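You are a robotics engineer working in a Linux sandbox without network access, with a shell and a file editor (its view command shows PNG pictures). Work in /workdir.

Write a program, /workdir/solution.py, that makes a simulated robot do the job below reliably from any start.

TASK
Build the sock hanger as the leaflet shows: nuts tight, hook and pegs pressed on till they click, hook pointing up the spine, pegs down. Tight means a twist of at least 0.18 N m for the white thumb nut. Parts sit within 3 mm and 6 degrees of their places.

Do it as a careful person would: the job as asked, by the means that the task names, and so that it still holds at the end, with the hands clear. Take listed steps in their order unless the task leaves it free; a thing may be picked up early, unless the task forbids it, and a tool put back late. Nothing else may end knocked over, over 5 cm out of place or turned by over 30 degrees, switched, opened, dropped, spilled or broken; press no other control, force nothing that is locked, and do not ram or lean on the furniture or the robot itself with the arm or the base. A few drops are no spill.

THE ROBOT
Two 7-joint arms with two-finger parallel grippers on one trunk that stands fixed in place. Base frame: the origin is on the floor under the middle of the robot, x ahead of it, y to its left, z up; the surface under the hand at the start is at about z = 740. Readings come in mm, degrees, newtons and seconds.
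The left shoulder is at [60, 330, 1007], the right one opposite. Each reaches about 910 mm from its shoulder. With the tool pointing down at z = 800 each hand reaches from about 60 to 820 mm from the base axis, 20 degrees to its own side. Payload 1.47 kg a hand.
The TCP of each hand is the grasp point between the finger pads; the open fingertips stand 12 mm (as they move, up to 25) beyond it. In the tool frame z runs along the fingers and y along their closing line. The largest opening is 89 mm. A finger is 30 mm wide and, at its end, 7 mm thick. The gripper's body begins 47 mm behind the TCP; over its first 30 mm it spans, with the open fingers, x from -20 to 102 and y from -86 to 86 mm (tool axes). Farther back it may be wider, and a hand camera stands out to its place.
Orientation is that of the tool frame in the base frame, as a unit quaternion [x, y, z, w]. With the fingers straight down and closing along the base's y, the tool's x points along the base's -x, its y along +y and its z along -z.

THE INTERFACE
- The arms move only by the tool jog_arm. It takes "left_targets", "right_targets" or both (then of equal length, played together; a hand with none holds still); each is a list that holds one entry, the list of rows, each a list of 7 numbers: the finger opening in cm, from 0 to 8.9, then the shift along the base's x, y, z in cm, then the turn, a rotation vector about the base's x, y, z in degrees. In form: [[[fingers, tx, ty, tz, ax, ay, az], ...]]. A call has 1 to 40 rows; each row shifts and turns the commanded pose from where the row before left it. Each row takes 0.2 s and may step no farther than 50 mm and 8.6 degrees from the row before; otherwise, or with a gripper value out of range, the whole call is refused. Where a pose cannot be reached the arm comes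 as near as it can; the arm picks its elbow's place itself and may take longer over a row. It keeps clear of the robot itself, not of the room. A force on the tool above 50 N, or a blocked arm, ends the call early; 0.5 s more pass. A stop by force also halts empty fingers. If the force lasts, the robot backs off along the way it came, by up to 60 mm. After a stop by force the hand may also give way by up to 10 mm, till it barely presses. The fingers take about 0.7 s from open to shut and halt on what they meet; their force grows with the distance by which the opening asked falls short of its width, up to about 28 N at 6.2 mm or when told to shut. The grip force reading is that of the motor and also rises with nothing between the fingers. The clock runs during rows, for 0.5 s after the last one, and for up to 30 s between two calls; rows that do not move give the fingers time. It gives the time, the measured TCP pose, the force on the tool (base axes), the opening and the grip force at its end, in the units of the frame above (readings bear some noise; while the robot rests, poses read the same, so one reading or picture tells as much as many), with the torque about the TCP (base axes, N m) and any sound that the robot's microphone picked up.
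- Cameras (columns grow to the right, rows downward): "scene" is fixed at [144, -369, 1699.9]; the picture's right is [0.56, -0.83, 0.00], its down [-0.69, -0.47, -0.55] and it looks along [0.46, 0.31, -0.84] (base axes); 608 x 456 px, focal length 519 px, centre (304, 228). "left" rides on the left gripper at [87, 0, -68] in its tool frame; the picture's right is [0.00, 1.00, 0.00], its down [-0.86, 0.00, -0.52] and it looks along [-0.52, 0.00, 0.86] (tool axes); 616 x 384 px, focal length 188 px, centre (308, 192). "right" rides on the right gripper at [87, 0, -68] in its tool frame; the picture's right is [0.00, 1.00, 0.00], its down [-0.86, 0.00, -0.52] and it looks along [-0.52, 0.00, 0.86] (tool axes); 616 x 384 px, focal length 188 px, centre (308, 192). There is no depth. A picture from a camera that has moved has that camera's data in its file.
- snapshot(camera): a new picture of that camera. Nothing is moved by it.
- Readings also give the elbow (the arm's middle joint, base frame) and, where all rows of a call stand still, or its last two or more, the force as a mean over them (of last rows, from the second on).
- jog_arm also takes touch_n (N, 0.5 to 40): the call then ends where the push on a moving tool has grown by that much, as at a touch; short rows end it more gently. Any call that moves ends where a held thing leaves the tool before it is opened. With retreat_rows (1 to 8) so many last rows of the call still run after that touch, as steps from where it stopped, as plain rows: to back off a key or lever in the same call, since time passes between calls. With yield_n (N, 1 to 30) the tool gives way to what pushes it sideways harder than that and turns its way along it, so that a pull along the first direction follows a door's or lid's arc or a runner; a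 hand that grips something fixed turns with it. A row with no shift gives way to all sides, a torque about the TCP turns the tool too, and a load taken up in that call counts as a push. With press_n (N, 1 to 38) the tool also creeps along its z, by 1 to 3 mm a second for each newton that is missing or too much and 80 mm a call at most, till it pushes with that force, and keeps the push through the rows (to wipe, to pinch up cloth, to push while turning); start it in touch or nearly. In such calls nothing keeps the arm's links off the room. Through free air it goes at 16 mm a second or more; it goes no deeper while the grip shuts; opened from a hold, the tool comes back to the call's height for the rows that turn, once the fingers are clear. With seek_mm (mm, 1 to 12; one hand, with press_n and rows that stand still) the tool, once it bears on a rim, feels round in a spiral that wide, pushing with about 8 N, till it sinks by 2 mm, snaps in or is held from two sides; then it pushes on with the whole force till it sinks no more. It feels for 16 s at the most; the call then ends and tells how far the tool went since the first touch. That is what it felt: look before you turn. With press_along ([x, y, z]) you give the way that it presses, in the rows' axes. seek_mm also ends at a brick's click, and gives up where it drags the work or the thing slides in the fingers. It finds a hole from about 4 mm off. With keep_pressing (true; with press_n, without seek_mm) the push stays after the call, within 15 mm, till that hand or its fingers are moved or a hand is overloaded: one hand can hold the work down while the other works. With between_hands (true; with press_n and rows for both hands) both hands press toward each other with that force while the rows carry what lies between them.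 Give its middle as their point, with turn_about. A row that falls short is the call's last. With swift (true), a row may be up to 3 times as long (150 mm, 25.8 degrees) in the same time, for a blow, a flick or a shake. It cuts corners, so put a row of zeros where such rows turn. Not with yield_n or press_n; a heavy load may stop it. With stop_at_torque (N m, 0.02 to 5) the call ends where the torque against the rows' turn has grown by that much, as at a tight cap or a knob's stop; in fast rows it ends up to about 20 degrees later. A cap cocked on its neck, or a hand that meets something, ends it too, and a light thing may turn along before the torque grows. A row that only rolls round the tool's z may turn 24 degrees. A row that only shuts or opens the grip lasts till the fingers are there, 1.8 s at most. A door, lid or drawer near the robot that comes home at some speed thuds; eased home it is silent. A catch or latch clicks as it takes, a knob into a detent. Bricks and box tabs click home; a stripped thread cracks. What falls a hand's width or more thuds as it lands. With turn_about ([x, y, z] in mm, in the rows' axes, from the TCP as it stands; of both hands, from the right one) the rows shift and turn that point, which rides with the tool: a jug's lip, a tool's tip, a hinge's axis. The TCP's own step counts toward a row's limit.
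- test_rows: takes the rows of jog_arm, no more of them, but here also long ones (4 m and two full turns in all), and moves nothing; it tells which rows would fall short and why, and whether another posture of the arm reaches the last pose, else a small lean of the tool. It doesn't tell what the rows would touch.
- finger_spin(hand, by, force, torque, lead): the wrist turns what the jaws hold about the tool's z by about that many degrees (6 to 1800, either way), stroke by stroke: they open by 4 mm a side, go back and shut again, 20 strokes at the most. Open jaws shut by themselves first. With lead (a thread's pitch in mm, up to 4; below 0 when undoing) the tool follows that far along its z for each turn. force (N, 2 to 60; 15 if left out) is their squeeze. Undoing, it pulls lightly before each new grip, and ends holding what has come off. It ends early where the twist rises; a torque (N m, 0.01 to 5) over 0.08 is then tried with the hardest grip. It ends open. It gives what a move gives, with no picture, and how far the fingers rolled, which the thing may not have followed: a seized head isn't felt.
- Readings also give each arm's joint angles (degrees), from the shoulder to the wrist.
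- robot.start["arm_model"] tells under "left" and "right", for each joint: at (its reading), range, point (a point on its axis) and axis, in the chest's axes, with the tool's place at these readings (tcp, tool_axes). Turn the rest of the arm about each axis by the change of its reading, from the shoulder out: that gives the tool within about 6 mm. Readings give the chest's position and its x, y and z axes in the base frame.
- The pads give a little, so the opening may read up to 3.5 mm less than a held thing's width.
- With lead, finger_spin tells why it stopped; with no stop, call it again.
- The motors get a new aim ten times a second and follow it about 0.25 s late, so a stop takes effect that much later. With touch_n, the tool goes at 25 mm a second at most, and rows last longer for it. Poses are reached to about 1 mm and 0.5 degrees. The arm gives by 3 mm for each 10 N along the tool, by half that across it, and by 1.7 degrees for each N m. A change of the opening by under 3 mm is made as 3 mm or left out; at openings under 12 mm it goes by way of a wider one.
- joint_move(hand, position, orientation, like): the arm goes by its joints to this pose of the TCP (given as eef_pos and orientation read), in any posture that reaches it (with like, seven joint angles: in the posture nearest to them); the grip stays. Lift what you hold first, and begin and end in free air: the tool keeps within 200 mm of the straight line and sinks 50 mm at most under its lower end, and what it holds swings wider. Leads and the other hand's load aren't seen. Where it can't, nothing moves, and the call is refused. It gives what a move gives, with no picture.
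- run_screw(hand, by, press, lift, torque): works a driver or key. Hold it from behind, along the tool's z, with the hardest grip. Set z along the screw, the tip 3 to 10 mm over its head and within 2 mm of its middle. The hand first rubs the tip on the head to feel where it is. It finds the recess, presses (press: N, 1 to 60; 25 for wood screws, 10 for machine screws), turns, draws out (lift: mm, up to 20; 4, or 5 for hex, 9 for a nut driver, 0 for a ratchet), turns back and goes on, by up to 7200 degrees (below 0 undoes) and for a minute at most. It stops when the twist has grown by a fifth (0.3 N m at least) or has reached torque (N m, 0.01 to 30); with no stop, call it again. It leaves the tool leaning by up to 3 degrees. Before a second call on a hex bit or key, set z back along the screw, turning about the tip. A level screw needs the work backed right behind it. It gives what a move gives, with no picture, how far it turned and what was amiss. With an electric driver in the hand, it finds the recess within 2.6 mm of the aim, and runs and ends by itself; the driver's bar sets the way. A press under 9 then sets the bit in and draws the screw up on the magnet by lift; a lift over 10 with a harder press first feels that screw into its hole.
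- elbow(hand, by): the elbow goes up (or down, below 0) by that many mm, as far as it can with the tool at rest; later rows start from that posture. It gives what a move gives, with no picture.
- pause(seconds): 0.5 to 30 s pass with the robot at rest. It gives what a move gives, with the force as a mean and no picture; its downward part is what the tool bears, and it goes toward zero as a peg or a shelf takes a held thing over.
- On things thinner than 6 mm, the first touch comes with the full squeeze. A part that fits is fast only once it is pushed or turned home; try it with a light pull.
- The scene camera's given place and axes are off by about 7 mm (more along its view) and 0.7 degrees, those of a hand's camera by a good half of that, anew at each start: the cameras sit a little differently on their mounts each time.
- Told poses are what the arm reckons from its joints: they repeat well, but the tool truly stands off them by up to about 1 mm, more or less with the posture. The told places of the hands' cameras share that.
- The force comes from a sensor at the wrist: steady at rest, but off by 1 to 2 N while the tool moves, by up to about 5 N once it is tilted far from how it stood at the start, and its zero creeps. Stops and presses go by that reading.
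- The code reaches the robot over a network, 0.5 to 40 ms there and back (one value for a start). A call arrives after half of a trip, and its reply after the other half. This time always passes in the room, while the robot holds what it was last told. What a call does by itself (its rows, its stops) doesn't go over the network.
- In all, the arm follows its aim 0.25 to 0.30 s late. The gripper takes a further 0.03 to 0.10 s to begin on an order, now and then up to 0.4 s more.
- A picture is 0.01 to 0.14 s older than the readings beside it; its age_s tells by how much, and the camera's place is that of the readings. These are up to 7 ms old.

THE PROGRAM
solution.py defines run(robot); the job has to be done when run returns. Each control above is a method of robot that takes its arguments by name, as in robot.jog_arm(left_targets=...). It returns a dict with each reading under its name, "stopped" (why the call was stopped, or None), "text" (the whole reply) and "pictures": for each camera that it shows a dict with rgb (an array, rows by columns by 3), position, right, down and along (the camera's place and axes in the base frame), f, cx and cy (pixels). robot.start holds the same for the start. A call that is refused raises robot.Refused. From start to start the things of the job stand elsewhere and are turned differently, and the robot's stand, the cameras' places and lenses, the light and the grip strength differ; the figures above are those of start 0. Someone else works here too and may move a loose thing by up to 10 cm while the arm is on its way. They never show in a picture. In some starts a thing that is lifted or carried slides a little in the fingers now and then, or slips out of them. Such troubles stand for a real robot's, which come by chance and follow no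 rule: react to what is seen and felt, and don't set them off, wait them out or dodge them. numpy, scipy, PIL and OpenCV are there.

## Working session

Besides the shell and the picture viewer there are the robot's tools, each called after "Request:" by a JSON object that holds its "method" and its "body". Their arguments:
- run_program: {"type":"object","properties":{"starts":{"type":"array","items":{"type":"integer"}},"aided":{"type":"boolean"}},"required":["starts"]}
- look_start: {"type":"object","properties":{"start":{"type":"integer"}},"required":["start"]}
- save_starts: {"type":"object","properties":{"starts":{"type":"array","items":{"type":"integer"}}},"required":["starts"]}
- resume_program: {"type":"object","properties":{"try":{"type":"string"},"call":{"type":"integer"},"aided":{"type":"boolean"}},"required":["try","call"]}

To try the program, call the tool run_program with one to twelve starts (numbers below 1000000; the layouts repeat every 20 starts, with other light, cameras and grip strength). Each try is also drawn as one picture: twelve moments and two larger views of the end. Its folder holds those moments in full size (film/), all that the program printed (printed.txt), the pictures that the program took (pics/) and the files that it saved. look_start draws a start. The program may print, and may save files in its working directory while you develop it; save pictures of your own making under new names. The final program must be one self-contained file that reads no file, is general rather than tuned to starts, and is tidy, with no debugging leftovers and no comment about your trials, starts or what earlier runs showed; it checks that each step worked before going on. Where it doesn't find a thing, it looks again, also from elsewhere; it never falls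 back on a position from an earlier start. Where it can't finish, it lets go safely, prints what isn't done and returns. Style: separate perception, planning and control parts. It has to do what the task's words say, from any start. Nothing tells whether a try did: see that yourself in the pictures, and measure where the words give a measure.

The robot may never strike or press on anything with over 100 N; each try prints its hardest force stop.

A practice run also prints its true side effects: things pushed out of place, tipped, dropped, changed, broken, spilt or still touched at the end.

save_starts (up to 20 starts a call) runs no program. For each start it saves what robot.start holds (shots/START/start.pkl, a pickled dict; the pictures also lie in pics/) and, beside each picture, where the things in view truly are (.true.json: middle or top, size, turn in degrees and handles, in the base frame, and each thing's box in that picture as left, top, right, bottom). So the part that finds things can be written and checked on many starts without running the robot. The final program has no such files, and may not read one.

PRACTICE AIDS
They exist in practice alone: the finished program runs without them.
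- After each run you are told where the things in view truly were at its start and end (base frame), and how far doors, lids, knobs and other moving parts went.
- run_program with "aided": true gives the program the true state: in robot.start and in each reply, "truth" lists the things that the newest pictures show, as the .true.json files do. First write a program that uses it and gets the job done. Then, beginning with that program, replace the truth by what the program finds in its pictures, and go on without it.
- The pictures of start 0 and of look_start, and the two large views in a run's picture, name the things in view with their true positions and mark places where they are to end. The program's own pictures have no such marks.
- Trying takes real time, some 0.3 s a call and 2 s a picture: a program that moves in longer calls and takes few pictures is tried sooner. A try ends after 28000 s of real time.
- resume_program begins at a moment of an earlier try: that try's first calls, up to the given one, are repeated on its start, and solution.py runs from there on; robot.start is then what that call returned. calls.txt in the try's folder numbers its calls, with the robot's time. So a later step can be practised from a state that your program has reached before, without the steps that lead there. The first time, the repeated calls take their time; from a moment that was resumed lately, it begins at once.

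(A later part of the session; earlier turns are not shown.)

```bash
cd /workdir; sed -n 80,200p src/40_planning.py
```

```text
        if scene.bench.room(hand_points(stance, opening, held)) > 10:
            return 1.5 * worst
    return np.inf


def is_feasible(scene, hand, stance, opening):
    return hardship(scene, hand, stance, opening) < np.inf


def holds(scene, part, grips, leans, skews=(0,)):
    """All ways for either hand to take the part, clear of everything else; fingers that close askew swing it round."""
    found, others = [], clouds_near(scene, part.middle, but=part)
    for grip, swing, (pitch, aside), skew in product(grips, (90, -90), leans, skews):
        across, point = part.pose[:3, :3] @ grip.across, apply(part.pose, grip.point)
        if abs(across[2]) > 0.6:
            continue
        sin, cos = np.sin(np.radians(pitch)), np.cos(np.radians(pitch))
        opening = min(grip.width + 13 + 6 * abs(across[2]) + 0.6 * abs(skew), 88)
        tip = max(fingertip(grip.width), fingertip(opening))
        depth = (grip.below - FINGER_HALF_WIDTH * abs(sin) - aside * sin) / cos
        stance = Stance.placing((aside, 0, tip - depth), point, wrapped(bearing(across) + skew + swing), pitch)
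        skin = np.vstack([hand_points(stance, width) for width in (opening, grip.width)])
        stance = stance.raised(max(0, (scene.bench.ground_z(skin, margin=3) + 0.6 - skin[:, 2]).max()))
        hardships = {hand: cost for hand in SIDE if (cost := hardship(scene, hand, stance, opening)) < np.inf}
        if not hardships:
            continue

        local = apply(inverse(stance.pose), part.cloud)
        bite = local[(np.abs(local[:, 0]) < FINGER_HALF_WIDTH) & (np.abs(local[:, 1]) < opening / 2)
                     & (local[:, 2] < fingertip(grip.width) - 1.5), 1]
        room = min(clearance(stance, opening, others), clearance(stance, grip.width, others),
                   clearance(stance, opening, part.cloud) + 2)
        if not len(bite) or np.ptp(bite) < grip.width * np.hypot(*across[:2]) - 2.2 or room < 2.5:
            continue

        levelling = Rotation.align_vectors([direction(bearing(across) + skew)], [across])[0].as_matrix()
        held = part.at(inverse(stance.pose) @ pose_of(point, levelling) @ shifted(*-point) @ part.pose)
        width = max(grip.width, np.ptp(bite) * (abs(across[2]) < 0.1))
        cost = (abs(pitch) / 15 + abs(aside) / 18 + 3 * abs(across[2]) + max(0, 6 - room) / 2
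                + gap(point, apply(part.pose, part.shape.weight_at)) / 40 + 0.7 * (grip.width != grips[0].width)
                + abs(skew) * grip.width / 300)
        found += [Hold(hand, grip, stance, opening, width, held, cost + extra + max(0, -SIDE[hand] * point[1]) / 150)
                  for hand, extra in hardships.items()]
    return found


def seat_pose(scene, seat, site):
    """Where the seat's part is to end; `site` stands in for the spine until that is in place."""
    if seat.parent is None:
        return site
    if seat.parent in scene.built:
        return scene.built[seat.parent].pose @ seat.place
    return seat_pose(scene, next(other for other in LEAFLET if other.name == seat.parent), site) @ seat.place


def stance_for(held, pose, hand):
    """The upright stance that brings the held part to the pose; a nut may have any yaw."""
    facing = heading(hand, pose[:3, 3]) if held.kind == 'nut' else Stance.near(pose @ inverse(held.pose)).facing
    return Stance.placing(held.pose[:3, 3], pose[:3, 3], facing)


def fitting_holds(scene, part, pose):
    """The holds with which the part can go straight to that pose."""
    if tilt_of(part.pose) > 3:
        return []
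    found = holds(scene, part, GRIPS[part.kind][:-1 if part.kind == 'nut' else 1], LEANS[:1])
    if part.kind in ('peg', 'hook'):        # the camera has to stand out on the far side of the hanger
        found = [hold for hold in found if hold.held.pose[0, 1] > 0]
    extras = [hardship(scene, hold.hand, stance_for(hold.held, pose, hold.hand), hold.opening, hold.held)
              for hold in found]
    return [hold._replace(cost=hold.cost + extra, fits=True) for hold, extra in zip(found, extras) if extra < np.inf]


def release(hold):
    """The pitch at which to let go of the held part so that it ends most nearly face up."""
    up, options = hold.held.pose[:3, 2], []
    upright = float(np.clip(bearing((-up[2], up[0])), -25, 60))
    is_face_up = tilt_of(hold.stance.pose @ hold.held.pose) < 3
    for pitch in (upright,) if is_face_up else (hold.stance.pitch, upright, -25, 60, 75):
        stance = Stance((0, 0, 0), 0, pitch)
        part = hold.held.at(stance.pose @ hold.held.pose)
        rest = max((part.shape.settled(turned('y', slip) @ part.pose) for slip in (-7, 7)), key=tilt_of)
        drop = max(0, part.hull[:, 2].min() - hand_points(stance, hold.grip.width)[:, 2].min())
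        cost = (tilt_of(rest) / 10 + angle_between(rest[2, :3], part.pose[2, :3]) / 12 + drop / 3
                + abs(pitch - hold.stance.pitch) / 200 + 6 * (pitch > 60))
        options.append(Release(cost, pitch, tilt_of(rest)))
    return min(options)


def moving_holds(scene, part):
    """The holds with which the part can be laid elsewhere; those that turn it face up cost least."""
    grips = GRIPS[part.kind]
    return [hold._replace(cost=hold.cost + release(hold).cost + hold.grip.width / 100)
            for hold in holds(scene, part, grips, LEANS) or holds(scene, part, grips, LEANS, (18, -18, 32, -32))]


def best_hold(scene, part, pose, bias):
    """The best way to take the part, if it can straight to `pose`; None if there is none. `bias` adds to the costs."""
    found = [] if pose is None else fitting_holds(scene, part, pose)
    if not found or min(hold.cost + bias(hold) for hold in found) > RELAY_COST:
        found += [hold._replace(cost=hold.cost + RELAY_COST) for hold in moving_holds(scene, part)]
    return min((hold._replace(cost=hold.cost + bias(hold)) for hold in found), key=lambda hold: hold.cost, default=None)


def next_part(scene, seat, site, bias):
    """The part to take next for that seat, if any, and the pose that it is to reach: None if it is only in the way."""
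    pose = seat_pose(scene, seat, site)
    blocking = in_the_way(scene, seat.kind, pose)
    if len(blocking) > 1 or (blocking and blocking[0].kind != seat.kind):
        wanted, pose = [part for part in blocking if part.kind != seat.kind] or blocking, None
    else:
        wanted = blocking or scene.loose_ones(seat.kind)
    ranked = [(hold.cost + gap(part.middle, site[:3, 3]) / 100, part) for part in wanted
              if (hold := best_hold(scene, part, pose, bias))]
    if ranked:
        return min(ranked, key=lambda entry: entry[0])[1], pose
    for part in wanted:
        if not part.examined:
            return part, pose
        for other in in_the_way(scene, part.kind, part.pose):
            if other is not part and best_hold(scene, other, None, bias):
```

```bash
cd /workdir; sed -n 400,697p src/30_perception.py
```

```text
            wood += sample(picture.classes['wood'] & picture.clear, pixels, cv2.INTER_NEAREST)
        is_wood = cv2.morphologyEx((wood > 0.5 * seen).astype(np.uint8), cv2.MORPH_OPEN, square(3))
        top = regions(is_wood, 20000)
        if not top:
            raise Setback('the table is not in view')
        self.table = side_planes(np.vstack(top))
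        on_table = outside(self.table, cells) < -GRID_CELL

        covered = ((wood <= 0.5 * seen) & on_table).astype(np.uint8)
        boards = regions(cv2.morphologyEx(covered, cv2.MORPH_OPEN, square(25)), 100000)
        if not boards:
            raise Setback('the board is not in view')
        self.board = rectangle_planes(boards[0])
        self.ahead = bearing(max(self.board, key=lambda plane: plane[0]))

        covered[outside(self.board, cells) < 20] = 0
        hidden = covered & cv2.dilate(cv2.erode(covered, square(11)), square(19))
        self.leaflets = [self._wedge(outline) for outline in regions(hidden, 10000)]
        self.walls = [np.r_[-normal, (np.vstack(top) @ normal[:2]).max()][None]
                      for normal in (direction(self.ahead - 90), direction(self.ahead + 90))]

    def _wedge(self, outline):
        """The space that a leaflet and its stand take up, from the foot of the region that they hide."""
        def foot(angle):
            depth = outline @ direction(angle)[:2]
            return outline[np.abs(depth - np.percentile(depth, 8)) < 4]

        angle = max(self.ahead + np.arange(-30, 30, 0.5), key=lambda angle: len(foot(angle)))
        ways = [direction(angle + side) for side in (180, 90, -90)]
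        planes = [np.r_[way, -(foot(angle) @ way[:2]).max() - 3] for way in ways]
        planes[0] += LEAFLET_LEAN * np.array([0, 0, 1, -self.table_z])
        return np.vstack([*planes, (0, 0, 1, -self.table_z - LEAFLET_HEIGHT)])

    def ground_z(self, points, margin=0.0):
        return np.where(outside(self.board, points) < margin, self.board_z, self.table_z)

    def room(self, points):
        """The least distance of the points from leaflet and walls."""
        return min(outside(planes, points).min() for planes in self.leaflets + self.walls)

    def room_for_arm(self, stance):
        """About how far the forearm's bulge stays from the walls; the elbow swings the way the wrist leans."""
        wrist = apply(stance.pose, [(0, 0, -WRIST_BEHIND), (0, 0, -1.6 * WRIST_BEHIND)])
        return min(outside(planes, wrist).min() for planes in self.walls) - FOREARM_BULGE

    def open_view(self, picture):
        """The pixels that show the table or what lies on it."""
        rows, columns = picture.clear.shape
        ends = picture.ground(np.dstack(np.meshgrid(np.arange(1.5, columns, 4), np.arange(1.5, rows, 4))), self.board_z)
        is_open = outside(self.table, ends) < 8
        for planes, share in product(self.leaflets, np.linspace(0.2, 1, 17)):
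            is_open &= outside(planes, picture.eye + share * (ends - picture.eye)) > 2
        return cv2.resize(is_open.astype(np.uint8), (columns, rows), interpolation=cv2.INTER_NEAREST) & picture.clear

    def laid(self, kind, attitude, eye, spot):
        """The part in that attitude on the ground, with its middle on the ray from `eye` through `spot`."""
        shape = SHAPES[kind]
        z = self.ground_z(spot) - apply(attitude, shape.hull - shape.middle)[:, 2].min()
        middle = eye + (spot - eye) * (z - eye[2]) / (spot[2] - eye[2])
        return Part(kind, shifted(*middle) @ attitude @ shifted(*-shape.middle))

    def bears_level(self, part):
        """Whether the part lies wholly on the table, or with its weight well on the board."""
        return (outside(self.board, apply(part.pose, part.shape.weight_at)) < -10
                or outside(self.board, part.cloud).min() > 8)

    def ways_to_lie(self, part):
        """The part as it is and, if it is near the board's edge, leaning on that edge."""
        beyond = part.cloud @ self.board[:, :3].T + self.board[:, 3]
        if beyond.max() < 5 or beyond.max(1).min() > 8:
            return [part]
        edge = self.board[beyond.max(0).argmax()]
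        lying = shifted(z=self.board_z - part.hull[:, 2].min()) @ part.pose
        hinge = np.r_[(part.middle - edge[:3] * (edge[:3] @ part.middle + edge[3]))[:2], self.board_z]
        tipping = np.cross(UP, edge[:3]) * np.arcsin(BOARD_THICKNESS / max(beyond.max(), 20))
        return [part, part.at(nudged(shifted(*hinge), np.r_[0, 0, 0, tipping]) @ shifted(*-hinge) @ lying)]


class Scene:
    """What lies where: the loose parts and those that are built in, kept up to date by every picture."""

    def __init__(self, bench):
        self.bench, self.loose, self.built = bench, [], {}
        self.play = {}      # by how much each bar is swung about its stud

    @property
    def parts(self):
        return self.loose + list(self.built.values())

    @property
    def frame(self):
        return [part for part in self.built.values() if part.kind == 'spine' or part.kind in PIN_X]

    def loose_ones(self, kind):
        return [part for part in self.loose if part.kind == kind]

    def lacks(self, kind):
        return sum(seat.kind == kind for seat in LEAFLET) > sum(part.kind == kind for part in self.parts)

    def build_in(self, seat, pose):
        self.built[seat.name] = Part(seat.kind, pose)
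        self._place_assembly(self.built['spine'].pose)

    def take_out(self, seat):
        self.loose.append(self.built.pop(seat.name))

    def update(self, picture, held=None):
        view = picture.behind(held.bodies if held else [])
        whole = view.clear
        view.clear = whole & self.bench.open_view(picture)
        self.follow_assembly(view)
        apart = {colour: self._without_built(view, colour) for colour in COLOURS}
        self.loose = [part for part in self.loose if self._still_there(part, apart[part.shape.colour])]
        if not held:
            self._find_new_parts(view, whole)

    def _place_assembly(self, spine_pose):
        for seat in LEAFLET:
            if seat.name in self.built:
                base = self.built[seat.parent].pose @ seat.place if seat.parent else spine_pose
                self.built[seat.name].pose = base @ turned('z', self.play.get(seat.name, 0))

    def _without_built(self, picture, colour):
        alike = [part for part in self.built.values() if part.shape.colour == colour]
        return picture.behind([body for part in alike for body in part.bodies])

    def _bare_frame(self, picture):
        return picture.behind([body for part in self.built.values() if part not in self.frame for body in part.bodies])

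    def _frame_in(self, picture, within, swings):
        """Copies of the frame's parts, at most that far shifted and swung, as the picture shows them; else None."""
        trials, spine = [], self.built['spine'].pose
        for swing in swings:
            trial = [part.at(spine @ turned('z', swing) @ inverse(spine) @ part.pose) for part in self.frame]
            trials.append((slide_onto_colour(trial, picture, within) if within else 1, trial))
        trials = [trial for _, trial in sorted(trials, key=lambda entry: -entry[0])[:4]]
        for trial in trials:
            fit(trial, [picture], LYING)
        best = max(trials, key=lambda trial: agreement(trial, [picture]))
        cover = min(picture.cover(part) for part in best[1:] or best)
        return best if agreement(best, [picture]) > (0.7 * SURE if cover > 0.85 else SURE) and cover > 0.5 else None

    def follow_assembly(self, picture):
        frame = self.frame
        if not frame or picture.blur(frame[0].middle) > 3 or np.mean([picture.shows(part) for part in frame]) < 0.4:
            return
        bare = self._bare_frame(picture)
        found = [self._frame_in(bare, 0, [0]), self._frame_in(bare, 20, range(-8, 9, 2))]
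        found = [trial for trial in found if trial] or [self._frame_in(picture, 150, range(-60, 61, 3))]
        if found[0] is None:
            return
        spine, *bars = max(found, key=lambda trial: agreement(trial, [bare]))
        is_sharp = picture.blur(spine.middle) < 1.8
        for bar in bars:
            if is_sharp and bare.shows(bar) > 0.5:
                fit([bar], [bare], LYING, NARROW_SEARCH)
                self.play[f'{bar.kind} bar'] = np.clip(yaw_of(inverse(spine.pose) @ bar.pose), -3, 3)
        if is_sharp or np.abs(spine.hull - frame[0].hull).max() > 5:
            self._place_assembly(level(*spine.pose[:2, 3], self.bench.board_z, yaw_of(spine.pose)))

    def swing_of(self, kind, picture):
        """By how many degrees a bar is out of square with the spine; None if the picture doesn't tell."""
        bare, frame = self._bare_frame(picture), [copy(part) for part in self.frame]
        fit(frame, [bare], LYING)
        spine, bar = frame[0], next(part for part in frame if part.kind == kind)
        between_bars = bare.behind([body for part in frame[1:] for body in part.bodies])
        for part, view in ((spine, between_bars), (bar, bare)):
            fit([part], [view], LYING, NARROW_SEARCH)
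            if agreement([part], [view]) < 0.6 * SURE:
                return None
        return yaw_of(inverse(spine.pose) @ bar.pose)

    def locate_seat(self, seat, picture):
        """The seat's pose as this very picture shows the frame round it; None if it doesn't show."""
        parent, own = self.built[seat.parent], self.built.get(seat.name)
        believed = parent.pose @ seat.place
        carriers = [copy(part) for part in (self.frame if parent.kind == 'spine' else [parent]) if part is not own]
        view = self._bare_frame(picture).behind(own.bodies if own else []).around(believed[:3, 3], 100)
        fit(carriers, [view], ANCHORED)
        pose = carriers[0].pose @ seat.place
        return level(*pose[:2, 3], believed[2, 3], yaw_of(pose)) if agreement(carriers, [view]) > 0.75 * SURE else None

    @staticmethod
    def misfit(kind, place, picture):
        """How far, in mm and degrees, a part is off its place; without end if it doesn't show there."""
        ways = [shifted(z=z) for z in (0, 4, 8)] if kind == 'nut' else [turned('z', swing) for swing in (0, 7, -7)]
        guesses = [Part(kind, place @ way) for way in ways]
        for guess in guesses:
            fit([guess], [picture], ON_STUD if kind == 'nut' else ANCHORED)
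        best = max(guesses, key=lambda guess: agreement([guess], [picture]))
        if agreement([best], [picture]) < (0.6 * SURE if picture.cover(best) > 0.4 else SURE):
            return np.inf, np.inf
        return gap(best.pose[:3, 3], place[:3, 3]), abs(yaw_of(inverse(place) @ best.pose))

    def _still_there(self, part, view):
        blur, shown = view.blur(part.middle), view.shows(part)
        if shown < 0.6 or blur > 3.5:
            return True
        may_flip = not part.examined and blur < 0.8 * part.blur
        unmoved = copy(part)
        fit([unmoved], [view], LYING, NARROW_SEARCH)
        trial = best_fit(self._guesses(part, view) if may_flip else [copy(part)], [view], LYING)
        trial = max(trial, unmoved, key=lambda guess: merit(guess, [view]))
        has_moved = gap(trial.middle, part.middle) > 2 + 3 * blur
        if view.cover(trial) < 0.5 and agreement([trial], [view]) < SURE:
            return shown < 0.8 or view.cover(part) > 0.3
        if shown > 0.8 and (blur < part.blur or has_moved):
            part.pose, part.blur, part.examined = trial.pose, blur, part.examined and not has_moved
        return True

    def _guesses(self, part, picture, rolls=(0,), step=180):
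        """The part where it is, rolled about its length and swung round in steps; a nut also a little aside."""
        axis = 'x' if part.kind in PIN_X else 'y'
        yaw = bearing(part.pose[:3, 0]) if axis == 'x' else yaw_of(part.pose)
        step, aside = (min(step, 90), 6) if part.kind == 'nut' else (step, 0)
        return [self.bench.laid(part.kind, turned('z', yaw + swing) @ turned(axis, roll), picture.eye,
                                part.middle + aside * direction(swing))
                for roll, swing in product(rolls, range(0, 360, step))]

    def _find_new_parts(self, view, whole):
        fringe = cv2.dilate(1 - whole, square(3)) > 0
        for colour in COLOURS:
            kinds = [kind for kind in SHAPES if SHAPES[kind].colour == colour and not self._is_used_up(kind)]
            known = [body for part in self.parts if part.shape.colour == colour for body in part.bodies]
            fresh = view.classes[colour] & view.clear & (1 - view.silhouette(known, margin=3))
            fresh = cv2.morphologyEx(fresh, cv2.MORPH_CLOSE, square(3))
            count, labels, stats, middles = cv2.connectedComponentsWithStats(fresh)
            for label in range(1, count if kinds else 0):
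                blur = view.blur(view.ground(middles[label], self.bench.board_z))
                if blur > 3.5 or not 200 < stats[label, cv2.CC_STAT_AREA] * blur ** 2 < 30000:
                    continue
                blob = labels == label
                for part in explain_blob(view, blob, kinds, self.bench):
                    may_be_more = part.kind in ('short', 'nut') and (blob & fringe).any()
                    if view.shows(part) > 0.8 and not may_be_more:
                        self._admit(part, view, blur)

    def _is_used_up(self, kind):
        return all(seat.name in self.built for seat in LEAFLET if seat.kind == kind)

    def _admit(self, part, view, blur):
        if view.cover(part) < 0.5 or (part.shape.colour == 'white' and agreement([part], [view]) < 0.3):
            return
        alike = [other.cloud for other in self.parts if other.shape.colour == part.shape.colour]
        if not alike or (cKDTree(np.vstack(alike)).query(part.cloud)[0] < 5).mean() < 0.5:
            part.blur = blur
            self.loose.append(part)

    def come_to_rest(self, part):
        """How a part that is let go just over the ground is likely to lie."""
        return self.bench.laid(part.kind, part.shape.settled(part.pose), part.middle + 1000 * UP, part.middle)

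    def lies_flat(self, part, picture):
        """Whether the picture shows the part lying level and face up; if so, it is posed by it."""
        if part.kind == 'nut':      # from one place it looks much the same however it lies
            return False
        picture = self._without_built(picture, part.shape.colour)
        best = best_fit(self._guesses(part, picture, rolls=(0, 180)), [picture], LYING)
        is_flat = (max(tilt_of(best.pose), tilt_of(part.pose)) < 30 and self.bench.bears_level(best)
                   and agreement([best], [picture]) > SURE)
        if is_flat:
            part.pose, part.blur, part.examined = best.pose, picture.blur(best.middle), True
        return is_flat

    def _credit(self, guess, pictures):
        """The guess's merit, less what it floats or sinks and, away from the board's edge, what it is off balance."""
        on_level = self.bench.bears_level(guess)
        afloat = on_level * abs((guess.hull[:, 2] - self.bench.ground_z(guess.hull)).min())
        unsteady = on_level * angle_between(guess.shape.settled(guess.pose)[2, :3], guess.pose[2, :3])
        return merit(guess, pictures) - np.clip((afloat - 1) / 8, 0, 0.3) - min(unsteady / 100, 0.2)

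    def _best_attitude(self, part, pictures):
        if part.kind in ('nut', 'hook'):
            guesses = self._guesses(part, pictures[0], (0, 45, 90, 180), step=30)
        else:
            guesses = self._guesses(part, pictures[0], (0, 30, -30, 90, -90, 180))
        guesses = [way for guess in guesses for way in self.bench.ways_to_lie(guess)]
        for guess in guesses:
            slide_onto_colour([guess], pictures[0])
            slide_in_depth(guess, pictures)
            fit([guess], pictures, ANYHOW)
        guesses = sorted(guesses, key=lambda guess: -self._credit(guess, pictures))[:5]
        for guess in guesses:
            fit([guess], pictures, ANYHOW)
        return max(guesses, key=lambda guess: self._credit(guess, pictures))

    def find_attitude(self, part, pictures):
        """Poses a part that may lean, or lie on its side or back, by several pictures; False if it can't."""
        pictures = [self._without_built(picture, part.shape.colour) for picture in pictures]
        best = self._best_attitude(part, pictures)
        if gap(best.middle, part.middle) > 6:
            best = max(best, self._best_attitude(best, pictures), key=lambda guess: self._credit(guess, pictures))
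        flat = best_fit(self._guesses(best, pictures[0], rolls=(0, 180)), pictures, LYING)
        is_alike = angle_between(flat.pose[:3, 2], best.pose[:3, 2]) < 25
        if self.bench.bears_level(flat) and merit(flat, pictures) > self._credit(best, pictures) - 0.2 * is_alike:
            best = flat
        part.pose, part.blur, part.examined = best.pose, min(picture.blur(best.middle) for picture in pictures), True
        return merit(best, pictures) > 0.9
```

```bash
cd /workdir; cat dbg_tail.py; ls runs/026_start48; grep -n "> build" runs/026_start48/trace.txt | cut -c1-150; wc runs/026_start48/trace.txt; cat runs/026_start48/printed.txt | cut -c1-200 | head -40
```

```text
# ---- development wrapper
import pickle, functools, traceback, time as _time
_NAME={'white hanger spine':'spine','long teal bar':'long','short teal bar':'short','pink hanger peg':'peg','white hanger hook':'hook','white thumb nut':'nut'}
_CENTRE=dict(spine=(0,0,13.5),long=(0,-6,7),short=(0,-6,7),peg=(0,-25.7,6),hook=(0,33,8),nut=(0,0,9))
_G=dict(depth=0,n=0,shots=[],truth=[],b=None,f=None)
def _log(*a):
    t=_G['b'].link.readings['t'] if _G['b'] else 0
    _G['f'].write(f"{t:7.1f} {'  '*_G['depth']}"+' '.join(str(x) for x in a)+'\n'); _G['f'].flush()
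def _r(v,n=1): return '['+','.join(f'{x:.{n}f}' for x in np.ravel(v))+']'
def _err(kind,pose):
    T=[t for t in _G['truth'] if _NAME.get(t['name'])==kind]
    if not T: return ''
    c=apply(pose,_CENTRE[kind]); t=min(T,key=lambda t:gap(t['centre'],c))
    return f" err{_r(np.r_[c-t['centre'],0 if kind=='nut' else wrapped(yaw_of(pose)-t['yaw'])])}tt{t.get('tilt')}"
def _s(x):
    if isinstance(x,Part): return f"<{x.kind} {_r(x.middle,0)} y{yaw_of(x.pose):.0f} t{tilt_of(x.pose):.0f}>"
    if isinstance(x,Hold): return f"<hold {x.hand} g{[g is x.grip for g in GRIPS[x.held.kind]].index(True)} {_s(x.stance)} c{x.cost:.1f} {'fits' if x.fits else 'relay'}>"
    if isinstance(x,Stance): return f"{_r(x.position)}f{x.facing:.0f}p{x.pitch:.0f}"
    if isinstance(x,(Seat,Hand)): return x.name
    if isinstance(x,(Picture,Scene,Builder)) or callable(x): return ''
    if isinstance(x,np.ndarray): return _r(np.r_[x[:3,3],yaw_of(x)]) if x.shape==(4,4) else _r(x,2)
    if isinstance(x,(tuple,list)): return '('+' '.join(_s(y) for y in x)+')'
    if isinstance(x,float): return f'{x:.2f}'
    if isinstance(x,dict): return '{'+' '.join(f'{k}:{_s(v)}' for k,v in x.items())+'}'
    return str(x)
def _trace(owner,name,enter=True,extra=None):
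    f=owner[name] if isinstance(owner,dict) else getattr(owner,name)
    @functools.wraps(f)
    def g(*a,**k):
        if enter: _log('>',name,_s(a))
        _G['depth']+=1
        try: r=f(*a,**k)
        except Setback as e:
            _G['depth']-=1; _log('!',name,e); raise
        _G['depth']-=1
        _log('<' if enter else '=',name,'' if enter else _s(a),'->',_s(r),extra(r,*a) if extra else '')
        return r
    if isinstance(owner,dict): owner[name]=g
    else: setattr(owner,name,staticmethod(g) if isinstance(vars(owner)[name],staticmethod) else g)
def _swing_truth():
    T={_NAME.get(t['name']):t for t in _G['truth']}
    return str([round(wrapped(T[k]['yaw']-T['spine']['yaw']),1) for k in ('short','long') if k in T and 'spine' in T]+[t['yaw']-T['spine']['yaw'] for t in _G['truth'] if 'nut' in t['name'] and 'spine' in T])
_call=Link.call
def _logged(self,control,**k):
    _G['n']+=1
    before=self.clicks; st=_call(self,control,**k); R=self.readings
    h=k.get('hand') or k.get('camera') or ('left' if 'left_targets' in k else 'right')
    if control=='snapshot':
        b=_G['b']; hand=b.hands[h]; _G['truth']=R.get('truth') or []
        sc=b.scene
        _G['shots'].append(dict(call=_G['n'],t=R['t'],hand=h,shot={a:v for a,v in R['pictures'][h].items() if a!='rgb'},tool=hand.pose,opening=hand.width,mount=hand.mount.copy(),truth=_G['truth'],
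            held=(hand.hold.held.kind,hand.hold.held.pose.copy()) if hand.hold else None,site=b.site,play=dict(sc.play) if sc else None,
            bench=dict(vars(sc.bench)) if sc else None,loose=[(q.kind,q.pose.copy(),q.blur,q.examined) for q in sc.loose] if sc else None,built={a:(q.kind,q.pose.copy()) for a,q in sc.built.items()} if sc else None))
        _log(f"#{_G['n']} picture {len(_G['shots'])-1} {h}")
    else:
        rows=k.get(h+'_targets',[[]])[0]
        _log(f"#{_G['n']} {control} {h} {len(rows)}",{a:v for a,v in k.items() if 'targets' not in a and a not in ('hand','position','orientation','like')} or '',_r(R[h+'_eef_pos']),'F',_r(R[h+'_ft_force']),'w',R[h+'_gripper_width'],'q',_r(R[h+'_joint angles'],0),'CLICK' if self.clicks>before else '',(st or '')[:110],R.get('heard') or '',R.get('fingers rolled') if control=='finger_spin' else '')
    R.pop('heard',None)
    return st
Link.call=_logged
for _n in 'prepare search_for probe_board calibrate_camera take lay_down line_up put_in tighten press_on build recover aim_at square_up'.split(): _trace(Builder,_n)
for _n in 'grasp slip_on click_home set_down hold_down swing_to wrench'.split(): _trace(Hand,_n)
_trace(Hand,'screw_down'); _trace(Hand,'feel_toward',False)
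_trace(Builder,'examine',True,lambda r,b,q,p: _s(q)+_err(q.kind,q.pose)+f' agr{agreement([q],[p]):.2f}')
_trace(Scene,'swing_of',False,lambda r,sc,k,p: _swing_truth()); _trace(Scene,'locate_seat',False); _trace(Scene,'misfit',False)
_trace(Scene,'find_attitude',False,lambda r,sc,q,P: f'merit{merit(q,P):.2f}')
_trace(globals(),'refit_held',False,lambda r,held,tool,p: '' if r is None else f"d{_r(r.pose[:3,3]-held.pose[:3,3])} tilt{tilt_of(tool@r.pose):.1f} agr{agreement([r.at(tool@r.pose)],[p]):.2f}"+_err(r.kind,tool@r.pose))
for _n in 'calibrate next_part choose_site resting_place'.split(): _trace(globals(),_n,False)
_update=Scene.update
def _upd(self,picture,held=None):
    old=list(self.loose); sp=self.built['spine'].pose.copy() if self.built else None
    _update(self,picture,held)
    new=[q for q in self.loose if q not in old]; gone=[q for q in old if q not in self.loose]
    txt=''.join(' +'+_s(q)+_err(q.kind,q.pose) for q in new)+''.join(' -'+_s(q) for q in gone)
    if sp is not None:
        q=self.built['spine'].pose
        if np.abs(q-sp).max()>1e-6: txt+=f" frame{_r(np.r_[(q-sp)[:2,3],wrapped(yaw_of(q)-yaw_of(sp))])}"+_err('spine',q)+' play'+_r(list(self.play.values()))
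    if txt: _log('scene',txt)
Scene.update=_upd
def run(robot):
    _G['f']=open('trace.txt','w'); b=_G['b']=Builder(robot)
    try: b.run()
    except Exception:
        _log(traceback.format_exc()); print(traceback.format_exc()[-700:])
    finally:
        pickle.dump(_G['shots'],open('shots.pkl','wb'))
        print('t',b.link.readings['t'],'cpu',round(_time.process_time()))
calls.txt
film
film.png
pics
printed.txt
shots.pkl
solution.py
trace.txt
77:   98.9 > build ( spine)
143:  164.3 > build ( short bar)
211:  214.2 > build ( short bar)
261:  247.5 > build ( long bar)
318:  289.6 > build ( long bar)
349:  305.2 > build ( long bar)
452:  374.0 > build ( long bar)
511:  423.2 > build ( long bar)
657:  560.8 > build ( long bar)
828:  708.2 > build ( long bar)
846:  715.0 > build ( long bar)
864:  726.6 > build ( long bar)
  888  8534 68484 runs/026_start48/trace.txt
short bar: the left hand was stopped in row 6 (left hand): the held thing left the tool; the commanded pose is now the measured one
long bar: the fingers did not close on the part
long bar: the left hand was stopped in row 15 (left hand): the held thing left the tool; the commanded pose is now the measured one
long bar: the seat is not to be seen or not free
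long bar: the left hand was stopped in row 2 (left hand): the force on the tool passed its limit at 82 N (the readings are from after the stop); the commanded pose is now the measured one
long bar: the fingers did not close on the part
long bar: no part gets to the seat
long bar: the part has shifted in the fingers
long bar: the fingers met something on their way down
long bar: the fingers met something on their way down
long bar: the left hand was stopped in row 5 (left hand): the held thing left the tool; the commanded pose is now the measured one
t 744.4 cpu 237
```

```bash
cd /workdir; sed -n 318,520p runs/026_start48/trace.txt | grep -v "picture" | cut -c1-170 | sed 's/ q \[[^]]*\]//' 
```

```text
  289.6 > build ( long bar)
  289.6   = next_part ( long bar [604.0,-12.0,750.3,-89.6] ) -> (None None) 
  289.6   > search_for ( long)
  293.0     #150 jog_arm left 9  [463.1,284.6,1001.4] F [0.4,0.1,-0.6] w 0.0    
  293.0     scene  +<long [608,413,757] y1 t0> err[-2.3,-0.2,0.3,-0.3]tt0
  293.0   < search_for  -> None 
  293.0   = next_part ( long bar [604.0,-12.0,750.3,-89.6] ) -> (<long [608,413,757] y1 t0> [543.5,-12.9,750.3,-88.8]) 
  293.0   > take ( <long [608,413,757] y1 t0> [543.5,-12.9,750.3,-88.8])
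  296.2     #152 jog_arm left 9  [608.0,418.5,829.3] F [0.3,0.2,-0.6] w 30.8    
  296.2     > examine ( <long [609,412,757] y1 t0> )
  296.2     < examine  -> None <long [609,412,757] y1 t0> err[-0.5,-1.0,0.3,-0.2]tt0 agr0.81
  296.2     > grasp (left <hold left g0 [609.4,418.0,783.6]f1p0 c-0.6 fits>)
  297.8       #154 jog_arm left 2  [608.7,418.4,804.9] F [0.0,0.2,-0.6] w 30.8    
  299.6         #155 jog_arm left 6 {'touch_n': 4} [609.7,418.1,785.1] F [0.0,0.2,-0.5] w 30.8    
  299.6       = feel_toward (left [609.4,418.0,783.6]f1p0) -> 1.45 
  300.5       #156 jog_arm left 1  [609.6,418.0,785.1] F [0.0,0.0,-0.4] w 18.0    
  301.7       #157 jog_arm left 3  [609.6,417.9,830.3] F [0.3,0.2,-0.8] w 18.0    
  301.7     < grasp  -> None 
  301.7   < take  -> left 
  301.7   > put_in ( left long bar)
  301.7     > line_up ( left long bar)
  305.2       #158 jog_arm left 15  [544.5,-12.8,822.1] F [0.3,0.2,-0.5] w 0.0  stopped in row 15 (left hand): the held thing left the tool; the 
  305.2     ! line_up the left hand was stopped in row 15 (left hand): the held thing left the tool; the commanded pose is now the measured one
  305.2   ! put_in the left hand was stopped in row 15 (left hand): the held thing left the tool; the commanded pose is now the measured one
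  305.2 ! build the left hand was stopped in row 15 (left hand): the held thing left the tool; the commanded pose is now the measured one
  305.2 > recover ()
  305.2   scene  frame[-1.2,-0.4,-0.7] err[-1.7,-0.1,0.8,-0.5]tt0 play[-0.0]
  305.2 < recover  -> None 
  305.2 > build ( long bar)
  305.2   = next_part ( long bar [604.0,-12.0,750.3,-89.6] ) -> (None None) 
  305.2   > search_for ( long)
  310.1     #160 jog_arm left 15  [464.0,285.0,1002.2] F [0.5,0.2,-0.4] w 0.0    
  312.8     #162 jog_arm left 8  [463.0,99.8,1001.3] F [0.4,0.2,-0.6] w 0.0    
  312.8     scene  +<long [537,-14,757] y-82 t0> err[-1.2,-0.5,-6.7,0.6]tt9
  312.8   < search_for  -> None 
  312.8   = next_part ( long bar [604.0,-12.0,750.3,-89.6] ) -> (<long [537,-14,757] y-82 t0> [542.3,-12.6,750.3,-89.5]) 
  312.8   > take ( <long [537,-14,757] y-82 t0> [542.3,-12.6,750.3,-89.5])
  315.8     #164 jog_arm left 2  [463.6,99.4,1014.3] F [0.3,0.1,-0.6] w 24.8    
  315.8     > swing_to (left [463.6,99.4,1014.3]f0p15)
  317.0       #165 joint_move left 0  [463.5,99.1,1014.4] F [0.3,0.1,-0.6] w 24.8    
  317.0     < swing_to  -> None 
  320.4     #166 jog_arm left 14  [535.2,46.8,823.4] F [0.1,0.1,-0.4] w 24.8    
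  320.4     scene  frame[0.1,-0.3,0.1] err[-1.7,-0.4,0.8,-0.5]tt0 play[-0.1]
  320.4     > examine ( <long [537,-14,757] y-82 t0> )
  320.4       > aim_at ( [536.84,-14.46,757.35] )
  324.1         #168 jog_arm left 10  [527.6,66.1,825.4] F [0.1,-0.2,-0.4] w 0.0    
  324.1       < aim_at  -> left 
  324.1       > aim_at ( [536.84,-14.46,757.35] )
  327.9         #170 jog_arm left 15  [520.5,64.4,825.2] F [0.2,0.0,-0.1] w 0.0    
  327.9       < aim_at  -> left 
  327.9       = find_attitude ( <long [537,-14,763] y-82 t8> (  )) -> True merit1.46
  327.9     < examine  -> None <long [537,-14,763] y-82 t8> err[-1.0,0.1,-1.3,0.5]tt9 agr0.62
  335.4     #172 jog_arm left 10  [541.9,-12.5,835.7] F [0.2,0.0,-0.2] w 32.0    
  335.4     scene  frame[-0.1,0.3,0.1] err[-1.7,-0.1,0.8,-0.3]tt0 play[-0.2]
  335.4     > examine ( <long [537,-14,763] y-82 t8> )
  335.4     < examine  -> None <long [537,-14,763] y-82 t8> err[-1.3,0.1,-1.3,0.6]tt9 agr0.71
  335.4     > grasp (left <hold left g0 [542.0,-13.1,789.7]f-82p0 c6.7 relay>)
  337.5       #174 jog_arm left 2  [541.9,-13.0,812.1] F [0.1,0.0,-0.5] w 32.0    
  339.3         #175 jog_arm left 6 {'touch_n': 4} [542.0,-13.0,790.0] F [0.5,0.0,-0.4] w 32.0    
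  339.3       = feel_toward (left [542.0,-13.1,789.7]f-82p0) -> 0.31 
  340.4       #176 jog_arm left 1  [542.0,-13.0,789.7] F [0.4,0.1,-0.5] w 18.7    
  341.6       #177 jog_arm left 3  [542.3,-12.9,835.8] F [0.2,0.2,-1.3] w 18.7    
  341.6     < grasp  -> None 
  341.6   < take  -> left 
  341.6   > lay_down ( left [542.26,-12.57,750.35])
  341.6     = resting_place ( <long [536,-14,809] y-83 t2> <hold left g0 [542.0,-13.1,789.7]f-82p0 c6.7 relay> [604.0,-12.0,750.3,-89.6] [542.26,-12.57,750.35]) -> [618.3
  344.9     #178 jog_arm left 12  [617.9,349.1,828.9] F [0.4,0.1,-1.1] w 18.7    
  344.9     > set_down (left [618.3,350.0,783.9]f-30p-1)
  345.8       #179 jog_arm left 2  [618.0,350.3,791.0] F [0.2,0.1,-0.3] w 18.7    
  347.0         #180 jog_arm left 7 {'touch_n': 2.5} [618.1,350.0,790.0] F [0.2,0.2,-0.2] w 18.7  stopped in row 3 (left hand): the force on t
  347.0       = feel_toward (left [618.3,350.0,780.9]f-30p-1) -> 9.05 
  347.0     < set_down  -> 6.05 
  348.0     #181 jog_arm left 1  [618.1,350.0,790.0] F [0.3,0.2,-0.4] w 32.0    
  349.1     #182 jog_arm left 3  [617.8,351.0,836.0] F [0.3,0.1,-0.3] w 32.0    
  349.1   < lay_down  -> None 
  349.1   = next_part ( long bar [604.0,-12.0,750.3,-89.6] ) -> (<long [615,345,757] y-30 t0> [542.3,-12.8,750.3,-89.3]) 
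  349.1   > take ( <long [615,345,757] y-30 t0> [542.3,-12.8,750.3,-89.3])
  350.2     #183 jog_arm left 2  [618.4,349.2,829.8] F [0.2,0.2,-0.5] w 32.0    
  350.2     > examine ( <long [613,346,757] y-30 t0> )
  350.2     < examine  -> None <long [613,346,757] y-30 t0> err[-3.3,0.3,-6.7,-0.3]tt8 agr0.47
  350.2     > grasp (left <hold left g0 [615.8,351.5,783.6]f-30p0 c-0.6 fits>)
  352.4       #185 jog_arm left 2  [615.9,351.8,805.2] F [0.4,0.1,-0.4] w 32.0    
  354.2         #186 jog_arm left 6 {'touch_n': 4} [615.5,350.9,783.4] F [0.4,0.0,-0.6] w 32.0    
  354.2       = feel_toward (left [615.8,351.5,783.6]f-30p0) -> -0.25 
  355.2       #187 jog_arm left 1  [615.9,351.2,784.5] F [0.7,0.2,1.8] w 19.3    
  356.3       #188 jog_arm left 3  [615.6,351.4,829.9] F [0.2,0.1,-0.8] w 18.4    
  356.3     < grasp  -> None 
  356.3   < take  -> left 
  356.3   > put_in ( left long bar)
  356.3     > line_up ( left long bar)
  359.3       #189 jog_arm left 12  [542.4,-13.7,818.6] F [0.3,0.1,-0.6] w 18.0    
  359.3       = refit_held (<long [-0,6,26] y-180 t180> [542.4,-13.7,818.6,90.6] ) -> <long [1,7,25] y180 t179> d[0.8,1.1,-1.1] tilt0.7 agr0.55 err[-1.6,1.3,-3.4,-0.1]tt1
  359.3       = locate_seat ( long bar ) -> None 
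  359.3     ! line_up the seat is not to be seen or not free
  359.3   ! put_in the seat is not to be seen or not free
  359.3 ! build the seat is not to be seen or not free
  359.3 > recover ()
  359.3   > lay_down ( left [535.38,-14.70,793.60])
  359.3     = resting_place ( <long [535,-15,794] y-89 t1> <hold left g0 [615.8,351.5,783.6]f-30p0 c-0.6 fits> [604.0,-12.0,750.3,-89.6] [535.38,-14.70,793.60]) -> [617.5
  364.7     #191 jog_arm left 14  [617.3,352.1,828.6] F [0.4,0.0,-0.7] w 18.0    
  364.7     > set_down (left [617.5,351.8,782.3]f-30p1)
  365.6       #192 jog_arm left 2  [616.7,350.7,797.4] F [0.5,0.2,-0.5] w 18.0  stopped in row 2 (left hand): the force on the tool passed its
  365.6     ! set_down the left hand was stopped in row 2 (left hand): the force on the tool passed its limit at 82 N (the readings are from after the stop); the commande
  365.6   ! lay_down the left hand was stopped in row 2 (left hand): the force on the tool passed its limit at 82 N (the readings are from after the stop); the commanded 
  365.6 ! recover the left hand was stopped in row 2 (left hand): the force on the tool passed its limit at 82 N (the readings are from after the stop); the commanded pos
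  365.6 > recover ()
  366.8   #193 jog_arm left 3  [616.6,351.8,843.7] F [0.2,0.2,-0.8] w 18.0    
  366.8   > lay_down ( left [613.78,345.18,818.73])
  366.8     = resting_place ( <long [614,345,819] y-30 t1> <hold left g0 [615.8,351.5,783.6]f-30p0 c-0.6 fits> [604.0,-12.0,750.3,-89.6] [613.78,345.18,818.73]) -> [617.5
  368.0     #194 jog_arm left 2  [617.8,351.5,828.5] F [0.4,0.3,-0.9] w 18.0    
  368.0     > set_down (left [617.5,351.8,782.3]f-30p1)
  369.0       #195 jog_arm left 2  [618.7,351.7,795.1] F [-2.3,0.0,9.9] w 18.0    
  369.9       #196 jog_arm left 2  [619.5,351.6,795.1] F [-4.7,-0.2,18.2] w 18.0    
  370.9       #197 jog_arm left 2  [620.0,351.9,795.0] F [-3.9,-1.1,26.4] w 18.0    
  371.9         #198 jog_arm left 11 {'touch_n': 2.5} [619.9,352.0,795.3] F [-0.4,0.3,1.5] w 18.0  stopped in row 2 (left hand): the force on 
  371.9       = feel_toward (left [617.5,351.8,779.3]f-30p1) -> 15.98 
  371.9     < set_down  -> 12.98 
  372.9     #199 jog_arm left 1  [620.4,352.0,793.6] F [0.3,0.1,-0.4] w 30.4    
  374.0     #200 jog_arm left 3  [620.4,352.1,840.5] F [0.1,0.1,-0.6] w 30.4    
  374.0   < lay_down  -> None 
  374.0   scene  +<nut [654,399,759] y9 t0> err[108.1,143.7,0.3,0.0]tt0
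  374.0 < recover  -> None 
  374.0 > build ( long bar)
  374.0   = next_part ( long bar [604.0,-12.0,750.3,-89.6] ) -> (<long [618,345,757] y-30 t0> [542.3,-12.8,750.3,-89.3]) 
  374.0   > take ( <long [618,345,757] y-30 t0> [542.3,-12.8,750.3,-89.3])
  376.2     #202 jog_arm left 2  [620.5,351.1,829.8] F [0.3,0.2,-0.3] w 30.4    
  376.2     > examine ( <long [617,345,757] y-30 t0> )
  376.2       > aim_at ( [617.20,345.48,757.35] )
  379.8         #204 jog_arm left 8  [539.6,367.3,825.1] F [0.2,0.0,0.1] w 0.0    
  379.8       < aim_at  -> left 
  379.8       > aim_at ( [617.20,345.48,757.35] )
  382.7         #206 jog_arm left 11  [555.5,398.8,824.5] F [0.2,0.3,-0.2] w 0.0    
  382.7       < aim_at  -> left 
  382.7       = find_attitude ( <long [633,343,782] y111 t89> (  )) -> False merit0.89
  382.7     < examine  -> None <long [633,343,782] y111 t89> err[12.6,-3.2,3.7,142.3]tt11 agr0.37
  382.7   < take  -> None 
  382.7   = next_part ( long bar [604.0,-12.0,750.3,-89.6] ) -> (None None) 
  382.7   > search_for ( long)
  392.8     #208 jog_arm left 9  [463.3,284.7,1001.5] F [0.5,0.2,-0.5] w 0.0    
  392.8     scene  +<long [619,354,757] y-33 t0> err[-0.8,8.2,-20.7,-2.5]tt11
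  392.8   < search_for  -> None 
  392.8   = next_part ( long bar [604.0,-12.0,750.3,-89.6] ) -> (<long [619,354,757] y-33 t0> [542.3,-12.8,750.3,-89.3]) 
  392.8   > take ( <long [619,354,757] y-33 t0> [542.3,-12.8,750.3,-89.3])
  396.7     #210 jog_arm left 9  [622.7,358.5,829.7] F [0.3,0.2,-0.4] w 30.8    
  396.7     > examine ( <long [615,350,757] y-33 t0> )
  396.7       > aim_at ( [615.45,350.18,757.35] )
  400.2         #212 jog_arm left 8  [537.8,372.6,825.0] F [0.3,0.2,-0.1] w 0.0    
  400.2       < aim_at  -> left 
  400.2       > aim_at ( [615.45,350.18,757.35] )
  401.4         #214 jog_arm left 2  [537.2,372.4,841.8] F [0.2,-0.1,-0.3] w 0.0    
  401.4         > swing_to (left [537.2,372.4,841.8]f-58p-25)
  402.8           #215 joint_move left 0  [537.7,371.9,841.9] F [0.3,-0.1,0.0] w 0.0    
  402.8         < swing_to  -> None 
  405.5         #216 jog_arm left 11  [553.2,402.3,824.8] F [0.3,0.1,-0.2] w 0.0    
  405.5       < aim_at  -> left 
  405.5       = find_attitude ( <long [622,350,769] y-175 t91> (  )) -> True merit0.93
  405.5     < examine  -> None <long [622,350,769] y-175 t91> err[2.4,3.9,-9.3,-144.2]tt11 agr0.48
  415.8     #218 jog_arm left 8  [624.5,348.5,845.2] F [0.2,0.1,-0.1] w 26.8    
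  415.8     > examine ( <long [622,350,769] y-175 t91> )
  415.8     < examine  -> None <long [620,351,769] y-175 t91> err[0.2,4.8,-9.3,-144.3]tt11 agr0.42
  415.8     > grasp (left <hold left g1 [622.3,349.4,799.1]f-31p-30 c30.8 relay>)
  418.4       #220 jog_arm left 2  [622.6,349.8,821.2] F [0.3,0.1,0.0] w 26.8    
  420.1         #221 jog_arm left 6 {'touch_n': 4} [622.3,348.9,799.1] F [0.2,0.2,0.1] w 26.8    
  420.1       = feel_toward (left [622.3,349.4,799.1]f-31p-30) -> 0.03 
  421.1       #222 jog_arm left 1  [622.3,349.0,799.0] F [0.2,0.1,0.2] w 18.7    
  422.1       #223 jog_arm left 1  [622.3,349.0,799.0] F [0.3,0.1,0.0] w 27.2    
  422.1     ! grasp the fingers did not close on the part
  422.1   ! take the fingers did not close on the part
  422.1 ! build the fingers did not close on the part
  422.1 > recover ()
  423.2   #224 jog_arm left 3  [622.5,349.4,845.5] F [0.2,0.1,-0.1] w 27.2    
  423.2 < recover  -> None 
  423.2 > build ( long bar)
  423.2   = next_part ( long bar [604.0,-12.0,750.3,-89.6] ) -> (<long [620,351,769] y-175 t91> [542.3,-12.8,750.3,-89.3]) 
  423.2   > take ( <long [620,351,769] y-175 t91> [542.3,-12.8,750.3,-89.3])
  430.4     #226 jog_arm left 26  [617.4,351.3,844.9] F [0.7,0.2,-0.6] w 27.2    
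  430.4     > examine ( <long [620,351,769] y-175 t91> )
  430.4       > aim_at ( [620.16,350.84,768.69] )
  440.6         #228 jog_arm left 39  [545.3,381.1,825.4] F [0.3,-0.1,0.0] w 0.0    
  440.6       < aim_at  -> left 
```

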